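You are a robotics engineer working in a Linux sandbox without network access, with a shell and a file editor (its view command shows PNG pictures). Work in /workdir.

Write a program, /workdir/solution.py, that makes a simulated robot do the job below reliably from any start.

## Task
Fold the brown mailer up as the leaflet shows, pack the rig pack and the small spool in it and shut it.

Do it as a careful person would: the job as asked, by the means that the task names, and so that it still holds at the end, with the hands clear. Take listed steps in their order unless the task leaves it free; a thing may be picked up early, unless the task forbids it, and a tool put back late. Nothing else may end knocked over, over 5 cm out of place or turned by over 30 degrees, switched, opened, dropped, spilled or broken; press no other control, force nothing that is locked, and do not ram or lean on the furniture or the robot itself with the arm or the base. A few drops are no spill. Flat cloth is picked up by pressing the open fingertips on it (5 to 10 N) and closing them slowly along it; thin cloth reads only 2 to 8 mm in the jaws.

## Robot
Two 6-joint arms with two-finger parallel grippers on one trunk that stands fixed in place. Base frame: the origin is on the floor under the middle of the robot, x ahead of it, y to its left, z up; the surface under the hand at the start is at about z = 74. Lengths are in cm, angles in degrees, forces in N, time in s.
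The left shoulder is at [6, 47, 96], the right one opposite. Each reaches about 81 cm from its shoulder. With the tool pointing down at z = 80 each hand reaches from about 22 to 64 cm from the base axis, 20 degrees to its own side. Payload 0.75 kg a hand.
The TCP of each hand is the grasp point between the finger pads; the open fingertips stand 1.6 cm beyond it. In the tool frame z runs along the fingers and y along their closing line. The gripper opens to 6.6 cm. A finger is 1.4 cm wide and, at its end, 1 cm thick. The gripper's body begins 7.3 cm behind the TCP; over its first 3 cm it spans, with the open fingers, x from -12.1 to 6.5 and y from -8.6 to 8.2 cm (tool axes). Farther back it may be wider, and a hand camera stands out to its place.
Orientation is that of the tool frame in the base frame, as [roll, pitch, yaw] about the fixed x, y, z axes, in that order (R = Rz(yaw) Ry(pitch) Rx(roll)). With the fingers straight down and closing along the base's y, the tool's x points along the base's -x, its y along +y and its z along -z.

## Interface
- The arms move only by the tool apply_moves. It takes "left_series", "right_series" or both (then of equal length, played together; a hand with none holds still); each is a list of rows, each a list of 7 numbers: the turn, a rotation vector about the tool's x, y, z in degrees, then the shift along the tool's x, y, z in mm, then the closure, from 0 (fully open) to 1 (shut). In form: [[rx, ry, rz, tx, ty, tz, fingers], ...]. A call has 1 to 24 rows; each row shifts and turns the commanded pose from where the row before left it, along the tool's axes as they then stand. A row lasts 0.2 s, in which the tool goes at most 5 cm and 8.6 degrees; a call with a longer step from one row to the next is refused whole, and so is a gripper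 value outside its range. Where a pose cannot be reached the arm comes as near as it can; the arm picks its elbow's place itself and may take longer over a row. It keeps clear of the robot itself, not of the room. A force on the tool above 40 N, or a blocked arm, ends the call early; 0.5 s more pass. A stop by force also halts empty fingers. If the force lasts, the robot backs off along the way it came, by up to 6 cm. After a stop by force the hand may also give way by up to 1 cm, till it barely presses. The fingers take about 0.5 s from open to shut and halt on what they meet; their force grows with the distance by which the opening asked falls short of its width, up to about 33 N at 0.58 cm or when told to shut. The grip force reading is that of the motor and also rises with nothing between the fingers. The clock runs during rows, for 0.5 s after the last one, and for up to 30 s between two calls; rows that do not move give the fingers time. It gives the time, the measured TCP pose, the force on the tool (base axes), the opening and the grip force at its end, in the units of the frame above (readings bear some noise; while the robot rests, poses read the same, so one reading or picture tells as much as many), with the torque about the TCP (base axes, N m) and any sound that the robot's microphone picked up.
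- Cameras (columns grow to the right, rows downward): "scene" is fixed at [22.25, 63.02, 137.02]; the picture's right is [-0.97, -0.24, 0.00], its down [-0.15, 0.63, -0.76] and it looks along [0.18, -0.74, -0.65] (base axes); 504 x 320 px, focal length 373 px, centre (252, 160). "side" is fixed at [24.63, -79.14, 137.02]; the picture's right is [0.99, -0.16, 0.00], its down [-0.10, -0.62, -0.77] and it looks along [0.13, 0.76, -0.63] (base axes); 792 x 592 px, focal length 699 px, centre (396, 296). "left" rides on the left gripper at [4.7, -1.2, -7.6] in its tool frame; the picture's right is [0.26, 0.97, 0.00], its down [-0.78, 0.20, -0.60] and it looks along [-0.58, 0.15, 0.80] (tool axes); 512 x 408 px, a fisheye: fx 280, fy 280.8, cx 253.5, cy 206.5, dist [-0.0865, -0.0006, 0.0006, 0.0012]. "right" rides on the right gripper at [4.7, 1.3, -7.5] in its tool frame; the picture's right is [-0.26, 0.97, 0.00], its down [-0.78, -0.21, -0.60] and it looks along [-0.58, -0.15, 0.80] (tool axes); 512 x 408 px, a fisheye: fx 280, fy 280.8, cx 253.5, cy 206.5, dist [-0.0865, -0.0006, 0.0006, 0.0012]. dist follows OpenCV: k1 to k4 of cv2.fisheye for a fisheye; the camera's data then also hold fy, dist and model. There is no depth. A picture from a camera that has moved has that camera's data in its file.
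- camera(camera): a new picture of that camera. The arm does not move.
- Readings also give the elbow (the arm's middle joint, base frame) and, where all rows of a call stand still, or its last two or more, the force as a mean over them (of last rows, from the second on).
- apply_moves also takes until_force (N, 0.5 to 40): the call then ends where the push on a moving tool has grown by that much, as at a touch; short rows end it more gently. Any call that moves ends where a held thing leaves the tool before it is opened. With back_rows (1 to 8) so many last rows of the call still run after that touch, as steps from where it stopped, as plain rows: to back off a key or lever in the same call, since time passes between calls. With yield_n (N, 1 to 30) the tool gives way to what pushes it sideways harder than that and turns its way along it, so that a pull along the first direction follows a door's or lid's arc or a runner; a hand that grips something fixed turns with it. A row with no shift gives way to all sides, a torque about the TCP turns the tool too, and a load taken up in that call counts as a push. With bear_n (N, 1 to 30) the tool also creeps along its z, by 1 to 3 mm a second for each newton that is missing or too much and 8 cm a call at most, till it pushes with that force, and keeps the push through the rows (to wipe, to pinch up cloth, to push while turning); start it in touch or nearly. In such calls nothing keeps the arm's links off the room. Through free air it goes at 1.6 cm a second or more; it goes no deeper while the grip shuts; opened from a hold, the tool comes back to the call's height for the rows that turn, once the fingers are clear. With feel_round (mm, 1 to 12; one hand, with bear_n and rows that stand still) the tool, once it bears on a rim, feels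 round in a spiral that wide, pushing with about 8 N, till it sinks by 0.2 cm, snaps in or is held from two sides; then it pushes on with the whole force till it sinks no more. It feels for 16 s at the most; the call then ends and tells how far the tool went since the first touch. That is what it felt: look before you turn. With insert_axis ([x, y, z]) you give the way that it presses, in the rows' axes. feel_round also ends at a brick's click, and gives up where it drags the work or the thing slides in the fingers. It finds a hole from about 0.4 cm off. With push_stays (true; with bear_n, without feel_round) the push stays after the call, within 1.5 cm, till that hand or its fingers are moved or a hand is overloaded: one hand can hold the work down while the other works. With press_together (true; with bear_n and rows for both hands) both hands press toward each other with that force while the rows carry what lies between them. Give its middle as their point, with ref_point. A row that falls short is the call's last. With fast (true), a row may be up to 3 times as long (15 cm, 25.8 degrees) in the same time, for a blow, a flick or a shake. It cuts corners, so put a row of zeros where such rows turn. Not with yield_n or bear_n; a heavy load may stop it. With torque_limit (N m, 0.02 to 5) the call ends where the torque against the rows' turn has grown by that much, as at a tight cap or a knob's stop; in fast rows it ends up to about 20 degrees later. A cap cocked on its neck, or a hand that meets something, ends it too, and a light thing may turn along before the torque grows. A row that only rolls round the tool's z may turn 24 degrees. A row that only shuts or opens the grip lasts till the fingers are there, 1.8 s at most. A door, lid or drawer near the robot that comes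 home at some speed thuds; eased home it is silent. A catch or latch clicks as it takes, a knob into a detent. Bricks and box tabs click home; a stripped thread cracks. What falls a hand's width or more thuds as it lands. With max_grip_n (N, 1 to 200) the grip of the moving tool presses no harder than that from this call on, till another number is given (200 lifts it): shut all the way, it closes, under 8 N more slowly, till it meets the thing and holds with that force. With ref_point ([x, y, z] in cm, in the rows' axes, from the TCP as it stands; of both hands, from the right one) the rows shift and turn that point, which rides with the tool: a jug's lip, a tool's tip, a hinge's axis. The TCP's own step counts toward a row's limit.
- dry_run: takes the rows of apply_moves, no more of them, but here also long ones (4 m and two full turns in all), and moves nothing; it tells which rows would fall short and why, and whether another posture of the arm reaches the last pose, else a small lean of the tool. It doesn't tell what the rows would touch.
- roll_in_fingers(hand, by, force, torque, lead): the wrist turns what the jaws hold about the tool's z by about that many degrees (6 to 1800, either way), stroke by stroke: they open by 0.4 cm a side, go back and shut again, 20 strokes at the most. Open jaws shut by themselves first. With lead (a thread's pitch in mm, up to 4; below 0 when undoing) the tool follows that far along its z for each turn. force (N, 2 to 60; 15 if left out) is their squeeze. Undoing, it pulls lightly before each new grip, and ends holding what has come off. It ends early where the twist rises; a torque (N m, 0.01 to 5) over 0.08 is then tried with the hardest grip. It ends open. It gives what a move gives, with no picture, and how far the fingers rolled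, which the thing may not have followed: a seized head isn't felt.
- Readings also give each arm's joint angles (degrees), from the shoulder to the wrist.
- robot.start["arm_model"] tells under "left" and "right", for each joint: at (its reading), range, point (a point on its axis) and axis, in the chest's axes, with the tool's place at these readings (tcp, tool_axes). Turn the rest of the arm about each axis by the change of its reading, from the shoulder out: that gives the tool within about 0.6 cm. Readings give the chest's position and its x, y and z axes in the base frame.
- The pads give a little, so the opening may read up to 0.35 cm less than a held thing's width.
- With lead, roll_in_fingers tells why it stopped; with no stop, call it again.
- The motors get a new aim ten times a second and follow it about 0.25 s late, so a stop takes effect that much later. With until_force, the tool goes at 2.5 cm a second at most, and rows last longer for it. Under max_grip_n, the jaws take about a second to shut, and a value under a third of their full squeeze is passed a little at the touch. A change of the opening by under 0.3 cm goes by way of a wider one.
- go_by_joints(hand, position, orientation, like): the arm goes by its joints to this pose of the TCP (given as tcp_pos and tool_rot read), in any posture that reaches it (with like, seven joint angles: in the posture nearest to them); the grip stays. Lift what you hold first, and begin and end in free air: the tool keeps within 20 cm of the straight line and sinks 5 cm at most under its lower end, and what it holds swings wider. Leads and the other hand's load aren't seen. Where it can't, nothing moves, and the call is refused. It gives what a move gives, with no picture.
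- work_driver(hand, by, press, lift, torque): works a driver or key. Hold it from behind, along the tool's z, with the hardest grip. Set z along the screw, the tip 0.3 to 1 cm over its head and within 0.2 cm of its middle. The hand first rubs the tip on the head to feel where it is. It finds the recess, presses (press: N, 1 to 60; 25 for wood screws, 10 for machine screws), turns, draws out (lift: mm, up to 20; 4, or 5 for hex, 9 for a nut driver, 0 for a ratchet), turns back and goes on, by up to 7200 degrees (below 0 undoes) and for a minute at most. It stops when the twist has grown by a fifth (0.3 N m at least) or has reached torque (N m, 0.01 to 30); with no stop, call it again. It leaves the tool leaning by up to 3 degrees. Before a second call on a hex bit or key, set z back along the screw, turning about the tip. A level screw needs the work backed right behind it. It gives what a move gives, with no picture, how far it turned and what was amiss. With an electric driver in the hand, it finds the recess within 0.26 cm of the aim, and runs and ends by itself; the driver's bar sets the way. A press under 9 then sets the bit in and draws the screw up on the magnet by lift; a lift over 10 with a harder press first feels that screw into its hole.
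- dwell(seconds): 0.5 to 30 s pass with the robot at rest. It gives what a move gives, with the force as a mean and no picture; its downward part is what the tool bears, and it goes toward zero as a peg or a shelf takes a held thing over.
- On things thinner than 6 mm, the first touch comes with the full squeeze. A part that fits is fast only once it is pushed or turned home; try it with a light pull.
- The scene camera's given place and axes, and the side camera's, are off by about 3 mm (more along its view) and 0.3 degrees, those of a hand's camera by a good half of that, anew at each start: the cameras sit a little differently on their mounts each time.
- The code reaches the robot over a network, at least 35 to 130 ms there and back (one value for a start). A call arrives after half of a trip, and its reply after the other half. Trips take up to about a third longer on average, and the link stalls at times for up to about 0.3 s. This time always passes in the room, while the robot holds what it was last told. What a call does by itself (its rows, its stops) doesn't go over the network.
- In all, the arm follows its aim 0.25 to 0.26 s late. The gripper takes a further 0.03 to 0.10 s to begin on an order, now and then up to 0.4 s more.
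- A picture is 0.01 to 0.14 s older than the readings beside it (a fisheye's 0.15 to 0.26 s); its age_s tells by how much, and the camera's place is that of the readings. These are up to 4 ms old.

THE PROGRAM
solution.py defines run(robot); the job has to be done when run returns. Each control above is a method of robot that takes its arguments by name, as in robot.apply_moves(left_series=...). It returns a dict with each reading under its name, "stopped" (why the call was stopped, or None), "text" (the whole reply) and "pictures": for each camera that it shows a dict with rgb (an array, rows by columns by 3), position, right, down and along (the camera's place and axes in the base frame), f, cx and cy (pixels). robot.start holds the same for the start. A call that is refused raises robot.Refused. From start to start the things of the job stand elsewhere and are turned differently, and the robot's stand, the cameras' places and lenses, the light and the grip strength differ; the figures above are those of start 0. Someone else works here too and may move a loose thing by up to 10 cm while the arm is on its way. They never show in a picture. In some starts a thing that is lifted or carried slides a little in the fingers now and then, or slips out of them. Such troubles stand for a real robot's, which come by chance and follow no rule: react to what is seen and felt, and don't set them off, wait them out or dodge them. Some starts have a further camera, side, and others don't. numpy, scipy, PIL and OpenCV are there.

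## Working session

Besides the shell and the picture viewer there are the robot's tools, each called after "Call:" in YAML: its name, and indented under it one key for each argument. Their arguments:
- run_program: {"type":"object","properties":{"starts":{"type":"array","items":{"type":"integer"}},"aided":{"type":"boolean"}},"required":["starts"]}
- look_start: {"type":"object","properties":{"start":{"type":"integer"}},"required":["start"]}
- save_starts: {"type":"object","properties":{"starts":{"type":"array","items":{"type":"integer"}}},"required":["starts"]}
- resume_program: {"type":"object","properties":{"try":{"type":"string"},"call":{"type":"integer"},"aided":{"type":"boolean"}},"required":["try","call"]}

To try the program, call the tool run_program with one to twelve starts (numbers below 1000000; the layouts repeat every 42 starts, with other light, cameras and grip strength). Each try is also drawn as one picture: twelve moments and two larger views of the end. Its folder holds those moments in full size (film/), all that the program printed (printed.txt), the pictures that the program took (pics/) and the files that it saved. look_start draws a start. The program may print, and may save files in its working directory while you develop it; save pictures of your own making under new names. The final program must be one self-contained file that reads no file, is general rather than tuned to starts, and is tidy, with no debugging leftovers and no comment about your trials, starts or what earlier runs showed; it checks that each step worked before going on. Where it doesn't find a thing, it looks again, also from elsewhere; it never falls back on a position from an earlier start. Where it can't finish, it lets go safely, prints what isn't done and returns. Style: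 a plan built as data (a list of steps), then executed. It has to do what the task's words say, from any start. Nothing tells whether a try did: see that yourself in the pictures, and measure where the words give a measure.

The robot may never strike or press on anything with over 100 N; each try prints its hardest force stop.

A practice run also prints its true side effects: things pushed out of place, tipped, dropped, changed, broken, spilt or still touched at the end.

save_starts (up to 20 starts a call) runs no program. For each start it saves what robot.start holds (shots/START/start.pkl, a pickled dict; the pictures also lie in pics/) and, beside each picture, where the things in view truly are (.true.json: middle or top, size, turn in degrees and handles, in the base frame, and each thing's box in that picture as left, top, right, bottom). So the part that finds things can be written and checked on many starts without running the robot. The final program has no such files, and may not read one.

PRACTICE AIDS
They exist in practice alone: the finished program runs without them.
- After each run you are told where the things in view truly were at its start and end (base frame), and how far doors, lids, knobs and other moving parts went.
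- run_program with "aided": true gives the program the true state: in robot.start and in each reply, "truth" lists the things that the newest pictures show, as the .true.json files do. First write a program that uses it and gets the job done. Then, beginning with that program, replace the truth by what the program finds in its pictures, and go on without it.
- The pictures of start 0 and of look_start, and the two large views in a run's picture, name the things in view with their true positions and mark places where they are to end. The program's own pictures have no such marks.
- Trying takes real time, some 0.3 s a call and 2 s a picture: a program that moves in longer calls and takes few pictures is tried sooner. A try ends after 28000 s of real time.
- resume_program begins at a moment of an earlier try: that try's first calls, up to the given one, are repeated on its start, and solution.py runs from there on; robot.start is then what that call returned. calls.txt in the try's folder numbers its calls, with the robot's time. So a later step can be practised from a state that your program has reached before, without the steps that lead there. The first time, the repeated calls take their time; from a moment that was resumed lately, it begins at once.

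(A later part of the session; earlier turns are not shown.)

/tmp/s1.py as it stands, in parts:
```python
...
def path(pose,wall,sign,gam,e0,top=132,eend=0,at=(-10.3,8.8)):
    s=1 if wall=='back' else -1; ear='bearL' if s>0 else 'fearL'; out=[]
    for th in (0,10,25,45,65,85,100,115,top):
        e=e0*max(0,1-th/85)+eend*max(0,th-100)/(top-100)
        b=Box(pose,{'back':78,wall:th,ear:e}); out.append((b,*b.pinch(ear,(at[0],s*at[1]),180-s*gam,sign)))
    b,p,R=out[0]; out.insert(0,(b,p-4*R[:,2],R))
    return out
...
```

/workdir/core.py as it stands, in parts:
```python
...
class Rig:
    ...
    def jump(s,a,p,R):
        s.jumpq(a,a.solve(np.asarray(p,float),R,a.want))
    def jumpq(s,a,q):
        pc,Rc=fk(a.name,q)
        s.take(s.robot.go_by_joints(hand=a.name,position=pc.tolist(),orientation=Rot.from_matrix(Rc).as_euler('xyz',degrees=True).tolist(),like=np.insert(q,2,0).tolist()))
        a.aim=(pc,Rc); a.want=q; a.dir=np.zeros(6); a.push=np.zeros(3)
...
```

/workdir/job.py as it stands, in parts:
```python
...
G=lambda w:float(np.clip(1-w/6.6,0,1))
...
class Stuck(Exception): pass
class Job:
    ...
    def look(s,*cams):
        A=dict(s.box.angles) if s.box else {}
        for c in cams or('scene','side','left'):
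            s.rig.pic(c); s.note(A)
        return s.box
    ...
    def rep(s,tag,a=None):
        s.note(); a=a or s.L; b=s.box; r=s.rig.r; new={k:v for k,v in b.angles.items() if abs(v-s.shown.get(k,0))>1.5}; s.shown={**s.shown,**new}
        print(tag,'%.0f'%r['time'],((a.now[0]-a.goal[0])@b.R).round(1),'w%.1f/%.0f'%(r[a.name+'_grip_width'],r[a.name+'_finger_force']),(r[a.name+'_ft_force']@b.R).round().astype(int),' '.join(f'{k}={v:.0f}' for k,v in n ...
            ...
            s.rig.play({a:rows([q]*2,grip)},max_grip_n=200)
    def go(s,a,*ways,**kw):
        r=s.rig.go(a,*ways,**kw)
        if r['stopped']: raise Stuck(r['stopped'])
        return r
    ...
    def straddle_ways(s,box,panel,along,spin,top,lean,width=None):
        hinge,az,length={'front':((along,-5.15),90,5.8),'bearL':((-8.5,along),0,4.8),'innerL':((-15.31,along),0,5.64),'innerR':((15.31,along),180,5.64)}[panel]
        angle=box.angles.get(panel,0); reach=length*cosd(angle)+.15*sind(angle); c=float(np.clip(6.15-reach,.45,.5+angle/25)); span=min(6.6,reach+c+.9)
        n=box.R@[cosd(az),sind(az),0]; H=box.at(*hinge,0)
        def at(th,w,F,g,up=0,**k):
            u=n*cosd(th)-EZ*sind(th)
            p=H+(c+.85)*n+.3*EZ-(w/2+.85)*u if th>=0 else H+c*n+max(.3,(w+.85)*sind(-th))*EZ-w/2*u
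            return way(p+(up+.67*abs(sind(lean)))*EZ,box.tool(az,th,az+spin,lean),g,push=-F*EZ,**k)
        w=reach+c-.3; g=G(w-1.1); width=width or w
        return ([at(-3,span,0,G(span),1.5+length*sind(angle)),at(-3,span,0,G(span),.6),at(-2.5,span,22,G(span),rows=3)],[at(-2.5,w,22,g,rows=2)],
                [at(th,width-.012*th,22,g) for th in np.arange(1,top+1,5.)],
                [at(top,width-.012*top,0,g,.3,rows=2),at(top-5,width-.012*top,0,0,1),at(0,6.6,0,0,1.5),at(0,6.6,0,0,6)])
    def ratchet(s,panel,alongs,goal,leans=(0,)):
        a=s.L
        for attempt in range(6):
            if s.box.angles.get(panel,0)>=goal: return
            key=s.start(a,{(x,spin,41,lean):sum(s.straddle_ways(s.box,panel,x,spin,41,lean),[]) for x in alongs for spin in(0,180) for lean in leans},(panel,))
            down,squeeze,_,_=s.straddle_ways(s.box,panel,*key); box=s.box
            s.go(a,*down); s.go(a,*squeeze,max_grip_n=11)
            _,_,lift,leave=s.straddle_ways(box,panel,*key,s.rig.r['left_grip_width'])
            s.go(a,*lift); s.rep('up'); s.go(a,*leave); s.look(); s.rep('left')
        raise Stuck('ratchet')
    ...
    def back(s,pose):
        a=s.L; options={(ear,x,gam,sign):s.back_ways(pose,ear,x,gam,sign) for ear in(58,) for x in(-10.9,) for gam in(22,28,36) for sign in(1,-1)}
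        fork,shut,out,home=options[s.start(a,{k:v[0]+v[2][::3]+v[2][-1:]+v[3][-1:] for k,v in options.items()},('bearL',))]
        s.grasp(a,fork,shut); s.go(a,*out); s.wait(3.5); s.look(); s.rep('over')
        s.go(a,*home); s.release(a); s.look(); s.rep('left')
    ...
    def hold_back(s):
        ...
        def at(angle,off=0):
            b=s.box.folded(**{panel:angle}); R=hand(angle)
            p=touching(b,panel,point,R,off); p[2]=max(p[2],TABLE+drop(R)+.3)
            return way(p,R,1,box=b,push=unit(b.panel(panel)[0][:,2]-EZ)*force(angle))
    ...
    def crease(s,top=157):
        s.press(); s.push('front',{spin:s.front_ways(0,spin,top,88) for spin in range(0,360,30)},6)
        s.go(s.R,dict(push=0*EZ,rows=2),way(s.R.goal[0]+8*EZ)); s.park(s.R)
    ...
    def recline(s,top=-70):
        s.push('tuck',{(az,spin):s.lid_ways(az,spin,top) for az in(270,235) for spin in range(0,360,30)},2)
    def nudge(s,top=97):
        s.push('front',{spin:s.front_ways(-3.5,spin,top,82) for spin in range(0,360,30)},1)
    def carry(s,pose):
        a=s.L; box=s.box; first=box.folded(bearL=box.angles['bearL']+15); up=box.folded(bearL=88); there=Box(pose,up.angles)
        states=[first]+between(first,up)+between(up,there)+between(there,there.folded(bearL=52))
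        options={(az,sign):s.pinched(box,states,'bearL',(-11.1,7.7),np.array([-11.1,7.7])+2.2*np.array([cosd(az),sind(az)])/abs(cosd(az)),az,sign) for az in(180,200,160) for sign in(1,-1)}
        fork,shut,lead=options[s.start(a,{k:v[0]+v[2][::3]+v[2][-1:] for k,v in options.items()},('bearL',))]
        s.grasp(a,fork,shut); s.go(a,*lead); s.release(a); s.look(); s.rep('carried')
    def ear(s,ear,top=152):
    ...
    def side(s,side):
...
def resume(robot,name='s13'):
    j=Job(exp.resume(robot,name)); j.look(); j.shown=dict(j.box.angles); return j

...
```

Call:
run_program:
  starts: [13]
  aided: true

```text
start 13: the program ran to its end; ended at 146 s after 108 calls; force stops 0; side effects: none; picture: runs/056_start13/film.png
truly, at the start (base frame, cm): brown mailer middle [37.4, 14.4, 74.1], turned -76.0 degrees; rig pack middle [43.8, -16.5, 75.7], turned -98.0 degrees; brown mailer inside top [37.7, 14.5, 74.3], turned -76.0 degrees; small spool middle [34.6, -15.1, 75.7], turned -98.0 degrees; order board middle [39.3, -15.8, 74.4], turned -98.0 degrees; brown mailer right inner wall middle [41.8, -3.2, 74.1], turned to -0.0 degrees (shut 90.0, open 0.0); brown mailer right wall top middle [41.0, -0.2, 74.1], turned to -0.0 degrees (shut 90.0, open 0.0); brown mailer right front ear middle [32.3, 2.0, 74.1], turned to -0.0 degrees (shut 90.0, open 0.0); brown mailer right outer wall middle [40.2, 3.0, 74.1], turned to -0.0 degrees (shut 90.0, open 0.0); brown mailer right back ear middle [47.7, 5.9, 74.1], turned to 0.0 degrees (shut 90.0, open 0.0); brown mailer front wall middle [29.6, 12.4, 74.1], turned to 0.0 degrees (shut 90.0, open 0.0); brown mailer left front ear middle [27.1, 22.8, 74.1], turned to -0.0 degrees (shut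 90.0, open 0.0); brown mailer left outer wall middle [34.5, 25.8, 74.1], turned to -0.0 degrees (shut 90.0, open 0.0); brown mailer back wall middle [45.2, 16.3, 74.1], turned to -0.0 degrees (shut 90.0, open 0.0); yellow beaded hook middle [27.7, -35.8, 75.6], turned -82.0 degrees; brown mailer left wall top middle [33.7, 28.9, 74.1], turned to -0.0 degrees (shut 90.0, open 0.0)
truly, at the end (base frame, cm): brown mailer middle [40.4, 11.3, 74.2], turned -77.0 degrees; rig pack middle [43.8, -16.5, 75.7], turned -98.0 degrees; brown mailer inside top [40.7, 11.4, 74.3], turned -77.0 degrees; small spool middle [34.6, -15.1, 75.7], turned -98.0 degrees; brown mailer front wall middle [32.6, 9.5, 74.2], turned to 0.5 degrees (shut 90.0, open 0.0); brown mailer left front ear middle [30.2, 19.9, 74.2], turned to 0.7 degrees (shut 90.0, open 0.0); brown mailer right front ear middle [35.2, -1.0, 74.2], turned to 0.5 degrees (shut 90.0, open 0.0); brown mailer left outer wall middle [37.6, 22.8, 74.2], turned to 0.8 degrees (shut 90.0, open 0.0); brown mailer right outer wall middle [43.1, -0.1, 74.2], turned to 0.1 degrees (shut 90.0, open 0.0); brown mailer back wall middle [48.2, 13.2, 74.2], turned to 0.0 degrees (shut 90.0, open 0.0); brown mailer left wall top middle [36.9, 25.9, 74.2], turned to 0.0 degrees (shut 90.0, open 0.0); brown mailer right wall top middle [43.8, -3.2, 74.2], turned to -0.1 degrees (shut 90.0, open 0.0); brown mailer left back ear middle [45.7, 23.0, 75.7], turned to 43.9 degrees (shut 90.0, open 0.0); brown mailer right back ear middle [50.5, 2.7, 74.2], turned to 0.5 degrees (shut 90.0, open 0.0); brown mailer left inner wall middle [36.1, 29.0, 74.3], turned to -0.0 degrees (shut 90.0, open 0.0); brown mailer right inner wall middle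 [44.6, -6.3, 74.2], turned to -0.1 degrees (shut 90.0, open 0.0)
truly, parts that move: brown mailer right inner wall turns from 90 (shut) to 0 (open) degrees: -0 at the start, -0.1 to -0 on the way, -0.1 at the end; brown mailer right wall top turns from 90 (shut) to 0 (open) degrees: -0 at the start, -0.1 to -0 on the way, -0.1 at the end; brown mailer right front ear turns from 90 (shut) to 0 (open) degrees: -0 at the start, -0 to 0.6 on the way, 0.5 at the end; brown mailer right outer wall turns from 90 (shut) to 0 (open) degrees: -0 at the start, -0 to 0.8 on the way, 0.1 at the end; brown mailer right back ear turns from 90 (shut) to 0 (open) degrees: 0 at the start, 0 to 0.5 on the way, 0.5 at the end; brown mailer front wall turns from 90 (shut) to 0 (open) degrees: 0 at the start, 0 to 0.7 on the way, 0.5 at the end; brown mailer left front ear turns from 90 (shut) to 0 (open) degrees: -0 at the start, -0 to 0.7 on the way, 0.7 at the end; brown mailer left outer wall turns from 90 (shut) to 0 (open) degrees: -0 at the start, -0 to 0.8 on the way, 0.8 at the end
CHECKPOINT s13 call 29
[ 1.48 -0.06  0.24 -4.95 -2.06 -2.91 -0.56 -0.48 -0.06  0.01  0.14  0.04] [-0.33 -0.38  0.3   0.83  0.51 -7.54  0.31 -0.21 -0.02  0.07  0.07  0.05]
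  choice (7.6, 180, 41, 0) False (np.float64(2.7), 'joints')
up 53 [-0.2 -0.1  0.1] w4.5/9 [-8 -5 20] bearL=52 [ 37.4  14.5 -76. ] 
left 56 [ 0.2 -0.   0. ] w6.5/0 [ 1  0 -2] bearL=22 [ 37.8  13.3 -77. ] 
  choice (7.6, 180, 41, 0) False (np.float64(2.1), 'joints')
up 64 [-0.3 -0.1 -0.2] w4.3/0 [-8 -3 16] bearL=80 [ 37.8  13.4 -76. ] 
left 66 [ 0.  -0.2 -0. ] w6.6/0 [ 0  0 -2] bearL=38 [ 38.1  12.8 -77. ] 
  choice (7.6, 180, 41, 0) False (np.float64(1.6), 'joints')
up 74 [-0.4 -0.1 -0. ] w4.2/0 [-10  -5  17] bearL=92 [ 38.1  13.  -77. ] 
left 77 [ 0.1 -0.1  0.1] w6.6/0 [ 0 -1 -1] bearL=45 [ 38.4  12.1 -77. ] 
  choice (0, 0, 41, 0) False (np.float64(3.3), 'joints')
up 88 [ 0.  -0.8 -0.2] w4.5/0 [-2 -8 17]  [ 38.   11.9 -77. ] 
left 91 [ 0.  -0.1  0.1] w6.6/0 [ 0  0 -2]  [ 38.8  12.  -77. ] 
  choice (0, 0, 41, 0) False (np.float64(3.1), 'joints')
up 99 [-0.  -0.7 -0.2] w4.5/0 [-2 -8 17]  [ 38.4  11.8 -77. ] 
left 102 [-0.1 -0.1 -0.1] w6.6/0 [-1  0 -3]  [ 39.1  11.8 -77. ] 
  choice (0, 0, 41, 0) False (np.float64(3.0), 'joints')
up 110 [ 0.  -0.9 -0.1] w4.4/0 [-2 -9 18]  [ 38.8  11.7 -77. ] 
left 112 [-0.1 -0.2 -0.1] w6.6/0 [ 0  0 -2]  [ 39.4  11.7 -77. ] 
  choice (0, 0, 41, 0) False (np.float64(2.9), 'joints')
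up 120 [ 0.  -0.8 -0.1] w4.5/0 [-3 -9 18]  [ 39.2  11.6 -77. ] 
left 123 [ 0.  -0.1  0.1] w6.6/0 [-1  0 -2]  [ 39.8  11.6 -76. ] 
  choice (0, 0, 41, 0) False (np.float64(2.8), 'joints')
up 131 [ 0.  -0.9 -0. ] w4.8/0 [-2 -8 18]  [ 39.6  11.5 -77. ] 
left 134 [ 0.  -0.1 -0. ] w6.6/0 [-1  0 -2]  [ 40.2  11.5 -76. ] 
  choice (0, 0, 41, 0) False (np.float64(2.6), 'joints')
up 142 [ 0.  -0.8 -0. ] w4.5/0 [-2 -7 19]  [ 39.8  11.3 -77. ] 
left 145 [0.  0.1 0. ] w6.6/0 [ 0  0 -1]  [ 40.4  11.3 -77. ] 
STUCK ratchet
```

```bash
cd /workdir
sed -i 's/s.front_ways(0,spin,top,88)/s.front_ways(3,spin,top,88)/' job.py
cat > solution.py <<'E'
import sys; sys.path.insert(0,'/workdir')
from job import *
def run(robot):
    j=resume(robot); j.foot=62
    try:
        j.ratchet('front',(5.5,3,-3,-5.5),33); print('CALL',j.rig.calls); j.crease(); print('CALL',j.rig.calls)
        j.back((35,17,-106)); print('CALL',j.rig.calls)
        j.hold_back(); j.recline(); j.ear('bearL'); j.ear('fearL'); j.nudge(); print('CALL',j.rig.calls); j.side('L')
    except Stuck as e: print('STUCK',e); j.look()
E
awk '$2>75 && $2<80' runs/056_start13/calls.txt
```

```text
54 76.8 s apply_moves
55 77.0 s camera
56 77.0 s camera
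57 77.2 s camera
```

Call:
resume_program:
  try: "056_start13"
  call: 57
  aided: true

```text
start 13: the program ran to its end; ended at 88 s after 11 calls; force stops 1, the hardest at 40 N; side effects: post box is still touched; picture: runs/057_start13/film.png
truly, at the start (base frame, cm): brown mailer middle [37.4, 14.4, 74.1], turned -76.0 degrees; rig pack middle [43.8, -16.5, 75.7], turned -98.0 degrees; brown mailer inside top [37.7, 14.5, 74.3], turned -76.0 degrees; small spool middle [34.6, -15.1, 75.7], turned -98.0 degrees; order board middle [39.3, -15.8, 74.4], turned -98.0 degrees; brown mailer right inner wall middle [41.8, -3.2, 74.1], turned to -0.0 degrees (shut 90.0, open 0.0); brown mailer right wall top middle [41.0, -0.2, 74.1], turned to -0.0 degrees (shut 90.0, open 0.0); brown mailer right front ear middle [32.3, 2.0, 74.1], turned to -0.0 degrees (shut 90.0, open 0.0); brown mailer right outer wall middle [40.2, 3.0, 74.1], turned to -0.0 degrees (shut 90.0, open 0.0); brown mailer right back ear middle [47.7, 5.9, 74.1], turned to 0.0 degrees (shut 90.0, open 0.0); brown mailer front wall middle [29.6, 12.4, 74.1], turned to 0.0 degrees (shut 90.0, open 0.0); brown mailer left front ear middle [27.1, 22.8, 74.1], turned to -0.0 degrees (shut 90.0, open 0.0); brown mailer left outer wall middle [34.5, 25.8, 74.1], turned to -0.0 degrees (shut 90.0, open 0.0); brown mailer back wall middle [45.2, 16.3, 74.1], turned to -0.0 degrees (shut 90.0, open 0.0); yellow beaded hook middle [27.7, -35.8, 75.6], turned -82.0 degrees; brown mailer left wall top middle [33.7, 28.9, 74.1], turned to -0.0 degrees (shut 90.0, open 0.0)
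truly, at the end (base frame, cm): brown mailer middle [38.3, 12.1, 74.2], turned -77.0 degrees; rig pack middle [43.8, -16.5, 75.7], turned -98.0 degrees; brown mailer inside top [38.7, 12.1, 74.3], turned -77.0 degrees; small spool middle [34.6, -15.1, 75.7], turned -98.0 degrees; brown mailer front wall middle [30.5, 10.3, 74.2], turned to 0.1 degrees (shut 90.0, open 0.0); brown mailer right front ear middle [32.9, -0.1, 74.2], turned to 0.0 degrees (shut 90.0, open 0.0); brown mailer right outer wall middle [40.8, 0.6, 74.2], turned to 0.8 degrees (shut 90.0, open 0.0); brown mailer left front ear middle [28.3, 20.8, 74.2], turned to 0.2 degrees (shut 90.0, open 0.0); brown mailer right wall top middle [41.5, -2.6, 74.2], turned to -0.1 degrees (shut 90.0, open 0.0); brown mailer back wall middle [46.2, 13.8, 74.2], turned to -0.1 degrees (shut 90.0, open 0.0); brown mailer left outer wall middle [35.8, 23.5, 74.2], turned to 0.1 degrees (shut 90.0, open 0.0); brown mailer right inner wall middle [42.2, -5.6, 74.3], turned to -0.1 degrees (shut 90.0, open 0.0); brown mailer right back ear middle [48.3, 3.3, 74.2], turned to 0.4 degrees (shut 90.0, open 0.0); brown mailer left wall top middle [35.1, 26.7, 74.2], turned to 0.0 degrees (shut 90.0, open 0.0); brown mailer left back ear middle [43.8, 23.6, 75.8], turned to 45.3 degrees (shut 90.0, open 0.0); brown mailer left inner wall middle [34.4, 29.8, 74.2], turned to 0.0 degrees (shut 90.0, open 0.0)
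truly, parts that move: brown mailer right inner wall turns from 90 (shut) to 0 (open) degrees: -0 at the start, -0.1 to -0 on the way, -0.1 at the end; brown mailer right wall top turns from 90 (shut) to 0 (open) degrees: -0 at the start, -0.1 to -0 on the way, -0.1 at the end; brown mailer right front ear turns from 90 (shut) to 0 (open) degrees: -0 at the start, -0 to -0 on the way, 0 at the end; brown mailer right outer wall turns from 90 (shut) to 0 (open) degrees: -0 at the start, -0 to 0.9 on the way, 0.8 at the end; brown mailer right back ear turns from 90 (shut) to 0 (open) degrees: 0 at the start, 0 to 0.4 on the way, 0.4 at the end; brown mailer front wall turns from 90 (shut) to 0 (open) degrees: 0 at the start, 0 to 0.1 on the way, 0.1 at the end; brown mailer left front ear turns from 90 (shut) to 0 (open) degrees: -0 at the start, -0 to 0.2 on the way, 0.2 at the end; brown mailer left outer wall turns from 90 (shut) to 0 (open) degrees: -0 at the start, -0 to 0.2 on the way, 0.1 at the end
  choice (3, 0, 41, 0) False (np.float64(2.3), 'joints')
   !! ['stopped in row 2 (left hand): the force on the tool passed its limit at 40 N (the readings are from after the stop); the commanded pose is now the measured one']
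STUCK stopped in row 2 (left hand): the force on the tool passed its limit at 40 N (the readings are from after the stop); the commanded pose is now the measured one
```

```bash
cd /workdir; tail -12 runs/057_start13/calls.txt | cut -c1-200; cat runs/057_start13/printed.txt | cut -c1-200
```

```text
57 76.8 s camera
58 77.7 s go_by_joints
59 78.5 s go_by_joints
60 78.6 s camera
61 78.7 s camera
62 78.8 s camera
63 84.8 s apply_moves
64 86.4 s apply_moves
65 87.8 s apply_moves
66 87.9 s camera
67 88.0 s camera
68 88.2 s camera
  choice (3, 0, 41, 0) False (np.float64(2.3), 'joints')
   !! ['stopped in row 2 (left hand): the force on the tool passed its limit at 40 N (the readings are from after the stop); the commanded pose is now the measured one']
STUCK stopped in row 2 (left hand): the force on the tool passed its limit at 40 N (the readings are from after the stop); the commanded pose is now the measured one
```

```bash
cd /workdir; python - <<'E'
s=open('job.py').read()
s=s.replace("""            s.go(a,*down); s.go(a,*squeeze,max_grip_n=11)
            _,_,lift,leave=s.straddle_ways(box,panel,*key,s.rig.r['left_grip_width'])
            s.go(a,*lift); s.rep('up'); s.go(a,*leave); s.look(); s.rep('left')""","""            try:
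                s.go(a,*down); s.rep('down'); s.go(a,*squeeze,max_grip_n=11); s.rep('squeeze')
                _,_,lift,leave=s.straddle_ways(box,panel,*key,s.rig.r['left_grip_width'])
                s.go(a,*lift); s.rep('up'); s.go(a,*leave)
            except Stuck: s.rig.jump(a,a.now[0]+6*EZ,a.now[1])
            s.look(); s.rep('left')""")
s=s.replace("span,22,G(span)","span,19,G(span)").replace("at(-2.5,w,22,g","at(-2.5,w,19,g").replace("th,22,g) for","th,20,g) for")
open('job.py','w').write(s)
E
```

```text
(no output)
```

Call:
resume_program:
  try: "056_start13"
  call: 57
  aided: true

```text
start 13: the program ran to its end; ended at 167 s after 62 calls; force stops 2, the hardest at 40 N; side effects: none; picture: runs/058_start13/film.png
truly, at the start (base frame, cm): brown mailer middle [37.4, 14.4, 74.1], turned -76.0 degrees; rig pack middle [43.8, -16.5, 75.7], turned -98.0 degrees; brown mailer inside top [37.7, 14.5, 74.3], turned -76.0 degrees; small spool middle [34.6, -15.1, 75.7], turned -98.0 degrees; order board middle [39.3, -15.8, 74.4], turned -98.0 degrees; brown mailer right inner wall middle [41.8, -3.2, 74.1], turned to -0.0 degrees (shut 90.0, open 0.0); brown mailer right wall top middle [41.0, -0.2, 74.1], turned to -0.0 degrees (shut 90.0, open 0.0); brown mailer right front ear middle [32.3, 2.0, 74.1], turned to -0.0 degrees (shut 90.0, open 0.0); brown mailer right outer wall middle [40.2, 3.0, 74.1], turned to -0.0 degrees (shut 90.0, open 0.0); brown mailer right back ear middle [47.7, 5.9, 74.1], turned to 0.0 degrees (shut 90.0, open 0.0); brown mailer front wall middle [29.6, 12.4, 74.1], turned to 0.0 degrees (shut 90.0, open 0.0); brown mailer left front ear middle [27.1, 22.8, 74.1], turned to -0.0 degrees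 (shut 90.0, open 0.0); brown mailer left outer wall middle [34.5, 25.8, 74.1], turned to -0.0 degrees (shut 90.0, open 0.0); brown mailer back wall middle [45.2, 16.3, 74.1], turned to -0.0 degrees (shut 90.0, open 0.0); yellow beaded hook middle [27.7, -35.8, 75.6], turned -82.0 degrees; brown mailer left wall top middle [33.7, 28.9, 74.1], turned to -0.0 degrees (shut 90.0, open 0.0)
truly, at the end (base frame, cm): brown mailer middle [40.6, 12.1, 74.2], turned -78.0 degrees; rig pack middle [43.8, -16.5, 75.7], turned -98.0 degrees; brown mailer inside top [41.0, 12.2, 74.3], turned -78.0 degrees; small spool middle [34.6, -15.1, 75.7], turned -98.0 degrees; brown mailer front wall middle [35.5, 11.0, 77.0], turned to 87.6 degrees (shut 90.0, open 0.0); brown mailer right front ear middle [37.2, 0.5, 76.9], turned to -13.5 degrees (shut 90.0, open 0.0); brown mailer right outer wall middle [43.1, 0.6, 74.2], turned to 0.0 degrees (shut 90.0, open 0.0); brown mailer left front ear middle [32.7, 21.3, 76.9], turned to -13.5 degrees (shut 90.0, open 0.0); brown mailer right wall top middle [43.8, -2.5, 74.2], turned to -0.2 degrees (shut 90.0, open 0.0); brown mailer back wall middle [48.5, 13.8, 74.1], turned to 0.0 degrees (shut 90.0, open 0.0); brown mailer left outer wall middle [38.2, 23.6, 74.2], turned to 0.0 degrees (shut 90.0, open 0.0); brown mailer right inner wall middle [44.5, -5.6, 74.2], turned to 0.2 degrees (shut 90.0, open 0.0); brown mailer right back ear middle [50.6, 3.3, 74.2], turned to 0.6 degrees (shut 90.0, open 0.0); brown mailer left back ear middle [46.2, 23.7, 75.7], turned to 44.5 degrees (shut 90.0, open 0.0); brown mailer left wall top middle [37.5, 26.8, 74.2], turned to 0.1 degrees (shut 90.0, open 0.0); yellow beaded hook middle [27.7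, -35.8, 75.6], turned -82.0 degrees
truly, parts that move: brown mailer right inner wall turns from 90 (shut) to 0 (open) degrees: -0 at the start, -0.2 to 0.4 on the way, 0.2 at the end; brown mailer right wall top turns from 90 (shut) to 0 (open) degrees: -0 at the start, -0.3 to -0 on the way, -0.2 at the end; brown mailer right front ear turns from 90 (shut) to 0 (open) degrees: -0 at the start, -31.9 to 0.1 on the way, -13.5 at the end; brown mailer right outer wall turns from 90 (shut) to 0 (open) degrees: -0 at the start, -0.2 to 0.8 on the way, 0 at the end; brown mailer right back ear turns from 90 (shut) to 0 (open) degrees: 0 at the start, 0 to 0.6 on the way, 0.6 at the end; brown mailer front wall turns from 90 (shut) to 0 (open) degrees: 0 at the start, 0 to 149.8 on the way, 87.6 at the end; brown mailer left front ear turns from 90 (shut) to 0 (open) degrees: -0 at the start, -31.9 to 0.4 on the way, -13.5 at the end; brown mailer left outer wall turns from 90 (shut) to 0 (open) degrees: -0 at the start, -0 to 0.5 on the way, 0 at the end
  choice (3, 0, 41, 0) False (np.float64(2.3), 'joints')
down 86 [-0.  -0.1  0.3] w6.6/0 [ 0 -1 15]  [ 38.5  12.2 -77. ] 
squeeze 87 [-0.  -0.6  0.2] w5.6/10 [-3 -5 17]  [ 38.4  12.1 -77. ] 
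up 90 [ 0.1 -0.6 -0.1] w4.6/0 [-1 -8 16]  [ 38.6  12.1 -78. ] 
left 93 [-0. -0. -0.] w6.6/0 [-1  0 -2]  [ 39.1  12.1 -77. ] 
  choice (3, 0, 41, 0) False (np.float64(2.1), 'joints')
down 97 [-0.  -0.1  0.3] w6.6/0 [ 0  0 15]  [ 39.1  12.1 -77. ] 
squeeze 98 [ 0.  -0.6  0.3] w5.7/10 [ 0 -3 14]  [ 38.9  12.1 -77. ] 
   !! ['stopped in row 9 (left hand): the force on the tool passed its limit at 40 N (the readings are from after the stop); the commanded pose is now the measured one']
left 102 [-0.8 -0.6 -2.6] w5.2/0 [ 0  0 -2] front=10 [ 39.1  12.1 -77. ] 
  choice (3, 0, 41, 0) False (np.float64(2.1), 'joints')
down 107 [-0.1 -0.2  0.2] w6.6/0 [-1 -1 14]  [ 39.1  12.1 -77. ] 
squeeze 108 [-0.1 -0.7  0.2] w5.7/8 [-5 -5 17]  [ 38.8  12.  -78. ] 
   !! ['stopped in row 9 (left hand): the force on the tool passed its limit at 40 N (the readings are from after the stop); the commanded pose is now the measured one']
left 111 [-0.9 -0.4 -2.5] w5.4/0 [-1 -1 -2] front=16 [ 39.1  12.  -78. ] 
  choice (3, 0, 41, 0) False (np.float64(2.0), 'joints')
down 116 [-0.1 -0.2  0.3] w6.6/0 [-1  0 15]  [ 39.1  12.  -78. ] 
squeeze 117 [-0.1 -0.6  0.2] w5.7/9 [-5 -6 17]  [ 38.8  11.9 -78. ] 
up 120 [ 0.  -0.6  0.2] w5.0/9 [-6 -9 18] front=64 [ 38.9  11.9 -78. ] 
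left 123 [-0.  -0.  -0.1] w6.6/0 [ 0  0 -2] front=30 [ 40.1  12.1 -78. ] 
  choice (3, 0, 41, 0) False (np.float64(1.5), 'joints')
down 128 [ 0.  -0.1  0.3] w6.6/0 [-1  0 21]  [ 40.1  12.1 -78. ] 
squeeze 129 [ 0.1 -0.7  0.2] w5.6/7 [-2 -4 15]  [ 39.8  11.9 -78. ] 
up 131 [ 0.1 -0.7 -0.1] w4.5/0 [-3 -8 16] front=83 [ 39.8  11.9 -78. ] 
left 134 [-0.  -0.1  0.1] w6.6/0 [ 0  0 -2] front=40 [ 40.6  12.1 -78. ] 
CALL 45
  choice (15, 90) False (1.8, 'arm')
  tight travel -0.9338581999658551
pressed 143 [ 0.1 -0.3  0.1] w6.5/0 [ 2 -4 20]  [ 40.6  12.1 -78. ] 
  choice 60 False (2.7, 'arm')
over 157 [ 0.2 -0.2  0.5] w0.0/16 [ 0 -6 16] fearL=-32 front=150 fearR=-32 [ 40.7  12.1 -78. ] 
left 161 [-0.  -0.  -0.2] w0.0/16 [-1  0 -2] fearL=-14 front=88 fearR=-14 [ 40.7  12.1 -78. ] 
CALL 59
[]
  choice (58, -10.9, 22, 1) False (np.float64(-6.2), 'joints')
STUCK no room
```

```bash
cd /workdir
cat > solution.py <<'E'
import sys; sys.path.insert(0,'/workdir')
from job import *
def run(robot):
    j=resume(robot); j.foot=62
    try:
        j.carry((37,19,-80))
        j.back((35,17,-106)); print('CALL',j.rig.calls)
        j.hold_back(); j.recline(); j.ear('bearL'); j.ear('fearL'); j.nudge(); print('CALL',j.rig.calls); j.side('L')
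    except Stuck as e: print('STUCK',e); j.look()
E
```

```text
(no output)
```

Call:
resume_program:
  try: "058_start13"
  call: 116
  aided: true

```text
start 13: the program crashed; ended at 222 s after 35 calls; force stops 0; side effects: none; picture: runs/059_start13/film.png
truly, at the start (base frame, cm): brown mailer middle [37.4, 14.4, 74.1], turned -76.0 degrees; rig pack middle [43.8, -16.5, 75.7], turned -98.0 degrees; brown mailer inside top [37.7, 14.5, 74.3], turned -76.0 degrees; small spool middle [34.6, -15.1, 75.7], turned -98.0 degrees; order board middle [39.3, -15.8, 74.4], turned -98.0 degrees; brown mailer right inner wall middle [41.8, -3.2, 74.1], turned to -0.0 degrees (shut 90.0, open 0.0); brown mailer right wall top middle [41.0, -0.2, 74.1], turned to -0.0 degrees (shut 90.0, open 0.0); brown mailer right front ear middle [32.3, 2.0, 74.1], turned to -0.0 degrees (shut 90.0, open 0.0); brown mailer right outer wall middle [40.2, 3.0, 74.1], turned to -0.0 degrees (shut 90.0, open 0.0); brown mailer right back ear middle [47.7, 5.9, 74.1], turned to 0.0 degrees (shut 90.0, open 0.0); brown mailer front wall middle [29.6, 12.4, 74.1], turned to 0.0 degrees (shut 90.0, open 0.0); brown mailer left front ear middle [27.1, 22.8, 74.1], turned to -0.0 degrees (shut 90.0, open 0.0); brown mailer left outer wall middle [34.5, 25.8, 74.1], turned to -0.0 degrees (shut 90.0, open 0.0); brown mailer back wall middle [45.2, 16.3, 74.1], turned to -0.0 degrees (shut 90.0, open 0.0); yellow beaded hook middle [27.7, -35.8, 75.6], turned -82.0 degrees; brown mailer left wall top middle [33.7, 28.9, 74.1], turned to -0.0 degrees (shut 90.0, open 0.0)
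truly, at the end (base frame, cm): brown mailer middle [35.2, 17.1, 74.1], turned -107.0 degrees; rig pack middle [43.8, -16.5, 75.7], turned -98.0 degrees; brown mailer inside top [35.5, 17.0, 74.3], turned -107.0 degrees; small spool middle [34.6, -15.1, 75.7], turned -98.0 degrees; brown mailer left back ear middle [43.9, 25.7, 76.8], turned to 4.6 degrees (shut 90.0, open 0.0); brown mailer left inner wall middle [40.6, 34.4, 74.3], turned to 0.3 degrees (shut 90.0, open 0.0); brown mailer left wall top middle [39.6, 31.4, 74.2], turned to 1.0 degrees (shut 90.0, open 0.0); brown mailer left lid wing middle [46.0, 24.0, 84.5], turned to 0.3 degrees (shut 90.0, open 0.0); brown mailer left outer wall middle [38.7, 28.4, 74.2], turned to 0.7 degrees (shut 90.0, open 0.0); brown mailer left front ear middle [32.8, 29.1, 76.9], turned to -13.3 degrees (shut 90.0, open 0.0); brown mailer back wall middle [40.9, 15.3, 76.9], turned to 73.1 degrees (shut 90.0, open 0.0); brown mailer lid middle [43.0, 14.7, 84.5], turned to 0.2 degrees (shut 90.0, open 0.0); brown mailer front wall middle [30.1, 18.7, 77.0], turned to 86.9 degrees (shut 90.0, open 0.0); brown mailer tuck flap middle [45.1, 14.0, 91.7], turned to -0.0 degrees (shut 90.0, open 0.0); brown mailer right lid wing middle [40.1, 5.3, 84.5], turned to 0.5 degrees (shut 90.0, open 0.0); blue beaded hook middle [36.2, -37.6, 75.6], turned -96.0 degrees
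truly, parts that move: brown mailer right inner wall turns from 90 (shut) to 0 (open) degrees: -0 at the start, -0.1 to 0.2 on the way, 0.1 at the end; brown mailer right wall top turns from 90 (shut) to 0 (open) degrees: -0 at the start, -0.2 to -0 on the way, -0.1 at the end; brown mailer right front ear turns from 90 (shut) to 0 (open) degrees: -0 at the start, -31.6 to -0 on the way, -13.3 at the end; brown mailer right outer wall turns from 90 (shut) to 0 (open) degrees: -0 at the start, -0 to 0.6 on the way, 0 at the end; brown mailer right back ear turns from 90 (shut) to 0 (open) degrees: 0 at the start, 0 to 0.7 on the way, 0.2 at the end; brown mailer front wall turns from 90 (shut) to 0 (open) degrees: 0 at the start, 0 to 149.7 on the way, 86.9 at the end; brown mailer left front ear turns from 90 (shut) to 0 (open) degrees: -0 at the start, -31.6 to 0.1 on the way, -13.3 at the end; brown mailer left outer wall turns from 90 (shut) to 0 (open) degrees: -0 at the start, -0 to 3.4 on the way, 0.7 at the end
  choice (180, -1) False (0.7, 'table')
fork 178 [-0.  -0.1  0.2] w2.7/0 [-2 -3  1]  [ 40.6  12.8 -77. ] 
shut 180 [0.2 0.  0.2] w0.2/21 [ 0 -1  0] bearL=59 [ 40.6  12.7 -77. ] 
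carried 187 [ 0.  -0.1 -0.2] w2.8/0 [ 1  2 -2] bearL=46 [ 37.   19.1 -80. ] 
  choice (58, -10.9, 22, -1) True (0.5, 'table')
fork 198 [ 0.2 -0.   0.1] w2.1/0 [0 1 1]  [ 37.   19.1 -80. ] 
shut 200 [0.1 0.1 0.3] w0.2/21 [-1 -1 -2] bearL=58 [ 37.2  19.2 -80. ] TILT 1
over 212 [0.1 0.2 0.2] w0.2/21 [ 1  1 -2] back=133 bearL=-11 [ 38.   19.2 -75. ] TILT 1
left 219 [-0.1  0.1  0.3] w2.8/0 [ 1 -1 -2] back=73 bearL=5 [  35.2   17.1 -107. ] 
CALL 33
  choice (30, 1) True (1.9, 'table')
Traceback (most recent call last):
  File "solution.py", line 8, in run
    j.hold_back(); j.recline(); j.ear('bearL'); j.ear('fearL'); j.nudge(); print('CALL',j.rig.calls); j.side('L')
    ~~~~~~~~~~~^^
  File "/workdir/job.py", line 182, in hold_back
    fork,shut,lead=options[s.start(a,{k:v[0]+v[2][-1:] for k,v in options.items()},('back','bearR','lid','wingR'))]
                           ~~~~~~~^^^^^^^^^^^^^^^^^^^^^^^^^^^^^^^^^^^^^^^^^^^^^^^^^^^^^^^^^^^^^^^^^^^^^^^^^^^^^^^^
  File "/workdir/job.py", line 69, in start
    s.travel(a,q,options[key][0].get('grip')); return key
    ~~~~~~~~^^^^^^^^^^^^^^^^^^^^^^^^^^^^^^^^^
  File "/workdir/job.py", line 88, in travel
    if abs(leg[-1]-a.want).max()>.1: s.rig.jumpq(a,leg[-1])
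                                     ~~~~~~~~~~~^^^^^^^^^^^
  File "/workdir/core.py", line 110, in jumpq
    s.take(s.robot.go_by_joints(hand=a.name,position=pc.tolist(),orientation=Rot.from_matrix(Rc).as_euler('xyz',degrees=True).tolist(),like=np.insert(q,2,0).tolist()))
           ~~~~~~~~~~~~~~~~~~~~^^^^^^^^^^^^^^^^^^^^^^^^^^^^^^^^^^^^^^^^^^^^^^^^^^^^^^^^^^^^^^^^^^^^^^^^^^^^^^^^^^^^^^^^^^^^^^^^^^^^^^^^^^^^^^^^^^^^^^^^^^^^^^^^^^^^^^^
Refused: it found no way there; nothing moved
```

```bash
cd /workdir; python - <<'E'
s=open('job.py').read()
s=s.replace("if abs(leg[-1]-a.want).max()>.1: s.rig.jumpq(a,leg[-1])","if abs(leg[-1]-a.want).max()>.1: s.hop(a,leg[-1])")
s=s.replace("    def go(s,a,*ways","""    def hop(s,a,q,depth=2):
        try: s.rig.jumpq(a,q)
        except s.rig.robot.Refused:
            print('  refused',a.want.round(),q.round())
            if not depth: raise Stuck('no way')
            s.hop(a,(a.want+q)/2,depth-1); s.hop(a,q,depth-1)
    def go(s,a,*ways""")
open('job.py','w').write(s)
E
sed -i "/j.carry((37,19,-80))/d; /j.back((35/d" solution.py; tail -4 runs/059_start13/calls.txt
```

```text
147 219.6 s camera
148 219.7 s camera
149 219.8 s camera
150 221.4 s go_by_joints
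```

Call:
resume_program:
  try: "059_start13"
  call: 149
  aided: true

```text
start 13: the program ran to its end; ended at 344 s after 99 calls; force stops 0; side effects: post box back is still touched; post box right dust is still touched; post box right back ear is still touched; picture: runs/060_start13/film.png
truly, at the start (base frame, cm): brown mailer middle [37.4, 14.4, 74.1], turned -76.0 degrees; rig pack middle [43.8, -16.5, 75.7], turned -98.0 degrees; brown mailer inside top [37.7, 14.5, 74.3], turned -76.0 degrees; small spool middle [34.6, -15.1, 75.7], turned -98.0 degrees; order board middle [39.3, -15.8, 74.4], turned -98.0 degrees; brown mailer right inner wall middle [41.8, -3.2, 74.1], turned to -0.0 degrees (shut 90.0, open 0.0); brown mailer right wall top middle [41.0, -0.2, 74.1], turned to -0.0 degrees (shut 90.0, open 0.0); brown mailer right front ear middle [32.3, 2.0, 74.1], turned to -0.0 degrees (shut 90.0, open 0.0); brown mailer right outer wall middle [40.2, 3.0, 74.1], turned to -0.0 degrees (shut 90.0, open 0.0); brown mailer right back ear middle [47.7, 5.9, 74.1], turned to 0.0 degrees (shut 90.0, open 0.0); brown mailer front wall middle [29.6, 12.4, 74.1], turned to 0.0 degrees (shut 90.0, open 0.0); brown mailer left front ear middle [27.1, 22.8, 74.1], turned to -0.0 degrees (shut 90.0, open 0.0); brown mailer left outer wall middle [34.5, 25.8, 74.1], turned to -0.0 degrees (shut 90.0, open 0.0); brown mailer back wall middle [45.2, 16.3, 74.1], turned to -0.0 degrees (shut 90.0, open 0.0); yellow beaded hook middle [27.7, -35.8, 75.6], turned -82.0 degrees; brown mailer left wall top middle [33.7, 28.9, 74.1], turned to -0.0 degrees (shut 90.0, open 0.0)
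truly, at the end (base frame, cm): brown mailer middle [35.1, 17.3, 74.2], turned -110.0 degrees; rig pack middle [43.8, -16.5, 75.7], turned -98.0 degrees; brown mailer inside top [35.5, 17.1, 74.3], turned -110.0 degrees; brown mailer right back ear middle [36.3, 5.4, 76.9], turned to -0.3 degrees (shut 90.0, open 0.0); brown mailer left inner wall middle [38.5, 26.7, 81.1], turned to 35.4 degrees (shut 90.0, open 0.0); brown mailer right lid wing middle [39.1, 5.5, 84.4], turned to 21.9 degrees (shut 90.0, open 0.0); brown mailer right outer wall middle [31.1, 6.2, 74.2], turned to 0.8 degrees (shut 90.0, open 0.0); brown mailer left wall top middle [39.3, 28.9, 79.0], turned to 56.4 degrees (shut 90.0, open 0.0); brown mailer back wall middle [39.9, 15.5, 77.1], turned to 89.7 degrees (shut 90.0, open 0.0); brown mailer left front ear middle [35.1, 26.6, 77.1], turned to 82.9 degrees (shut 90.0, open 0.0); brown mailer right wall top middle [30.0, 3.2, 74.2], turned to 1.2 degrees (shut 90.0, open 0.0); brown mailer left lid wing middle [46.2, 23.7, 83.9], turned to 0.3 degrees (shut 90.0, open 0.0); brown mailer left back ear middle [40.7, 24.3, 76.9], turned to 88.9 degrees (shut 90.0, open 0.0); brown mailer left outer wall middle [38.7, 27.3, 76.5], turned to 51.1 degrees (shut 90.0, open 0.0); brown mailer lid middle [42.9, 14.4, 83.9], turned to -38.4 degrees (shut 90.0, open 0.0); brown mailer right front ear middle [26.0, 9.2, 76.9], turned to -13.2 degrees (shut 90.0, open 0.0)
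truly, parts that move: brown mailer right inner wall turns from 90 (shut) to 0 (open) degrees: -0 at the start, -0 to 1 on the way, 1 at the end; brown mailer right wall top turns from 90 (shut) to 0 (open) degrees: -0 at the start, -0.2 to 1.3 on the way, 1.2 at the end; brown mailer right front ear turns from 90 (shut) to 0 (open) degrees: -0 at the start, -13.3 to -0 on the way, -13.2 at the end; brown mailer right outer wall turns from 90 (shut) to 0 (open) degrees: -0 at the start, -0 to 2.8 on the way, 0.8 at the end; brown mailer right back ear turns from 90 (shut) to 0 (open) degrees: 0 at the start, -1.1 to 1 on the way, -0.3 at the end; brown mailer front wall turns from 90 (shut) to 0 (open) degrees: 0 at the start, 0 to 92.8 on the way, 85.8 at the end; brown mailer left front ear turns from 90 (shut) to 0 (open) degrees: -0 at the start, -13.3 to 141.2 on the way, 82.9 at the end; brown mailer left outer wall turns from 90 (shut) to 0 (open) degrees: -0 at the start, -0 to 90.4 on the way, 51.1 at the end
  choice (30, 1) True (1.9, 'table')
fork 229 [-0.  -0.2  0.2] w3.3/0 [ 3 -1  1]  [  35.    17.4 -109. ] 
shut 231 [-0.1 -0.1  0.1] w0.3/21 [ 2 -1  2]  [  34.9   17.4 -109. ] 
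hold 233 [-0.1  0.1  0.1] w0.3/22 [-5  2 12] back=90 fearR=-13 [  35.2   17.3 -109. ] 
  choice (270, 210) False (6.0, 'arm')
over 249 [ 0.1 -0.1  0.1] w0.0/17 [-1 -5  1] back=88 lid=-66 tuck=-3 wingR=32 [  35.5   17.3 -112. ] 
left 251 [ 0.1 -0.1 -0.1] w0.0/16 [ 0  0 -2] lid=-44 wingR=24 [  35.3   17.3 -110. ] 
  choice ((215, 25), 330) False (2.2, 'table')
over 278 [-0.1  0.1 -0. ] w0.0/16 [ 0 -4  0] bearL=157 back=90 lid=-42 [  35.1   17.2 -109. ] 
left 281 [ 0.1  0.3 -0.1] w0.0/16 [ 1  3 -2] bearL=90 [  35.1   17.2 -109. ] 
  choice ((180, 15), 300) False (2.2, 'front')
over 301 [-0.   0.   0.2] w0.0/16 [ 0  3 -1] fearL=141 front=77 [  35.    17.2 -109. ] 
left 304 [ 0.   0.1 -0.1] w0.0/16 [ 0  0 -2] fearL=81 [  35.    17.2 -109. ] 
  choice 240 False (1.9, 'robot')
over 312 [-0.2 -0.1 -0. ] w0.0/16 [-3 -6  4] front=93 [  35.1   17.2 -109. ] 
left 314 [ 0.2 -0.1 -0.2] w0.0/16 [ 0  1 -1] front=88 tuck=-1 [  35.1   17.2 -109. ] 
CALL 59
  choice (-0.4, 180, 8) False (1.9, 'wingL')
raised 324 [ 0.  -0.  -0.2] w0.2/21 [-3  1 -3] back=86 outerR=3 [  35.    17.5 -109. ] TILT 6
75.5
lowered 327 [0.  0.  0.1] w0.2/21 [-1 -1 13] innerL=4 topL=4 outerL=8 back=90 lid=-40 outerR=1 [  35.    17.2 -109. ] 
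side 19 331 [-0.1  0.1  0.2] w5.6/0 [-1  2  3] innerL=12 topL=73 outerL=90 fearL=90 front=84 wingR=22 [  34.9   17.2 -109. ] 
side 27 333 [0.1 0.3 0.2] w4.1/1 [ 0 -2  3] innerL=35 topL=95 outerL=88 [  35.    17.2 -109. ] 
side 99 336 [0.6 0.3 0.6] w2.1/20 [ 4 -5 22] innerL=63 outerL=90 [  35.    17.2 -109. ] 
squeeze 338 [0.6 0.3 0.6] w2.1/20 [ 4 -3 18]  [  35.    17.2 -109. ] 
down 340 [0.6 0.3 1.3] w2.1/20 [  1 -11  32]  [  35.    17.2 -109. ] 
open 342 [0.3 0.2 0.4] w3.1/2 [4 0 6] topL=98 [  35.1   17.2 -110. ] 
left 343 [-0.2  0.1 -0.1] w3.0/0 [-1  0 -2] innerL=35 topL=56 outerL=51 fearL=83 [  35.1   17.3 -110. ]
```

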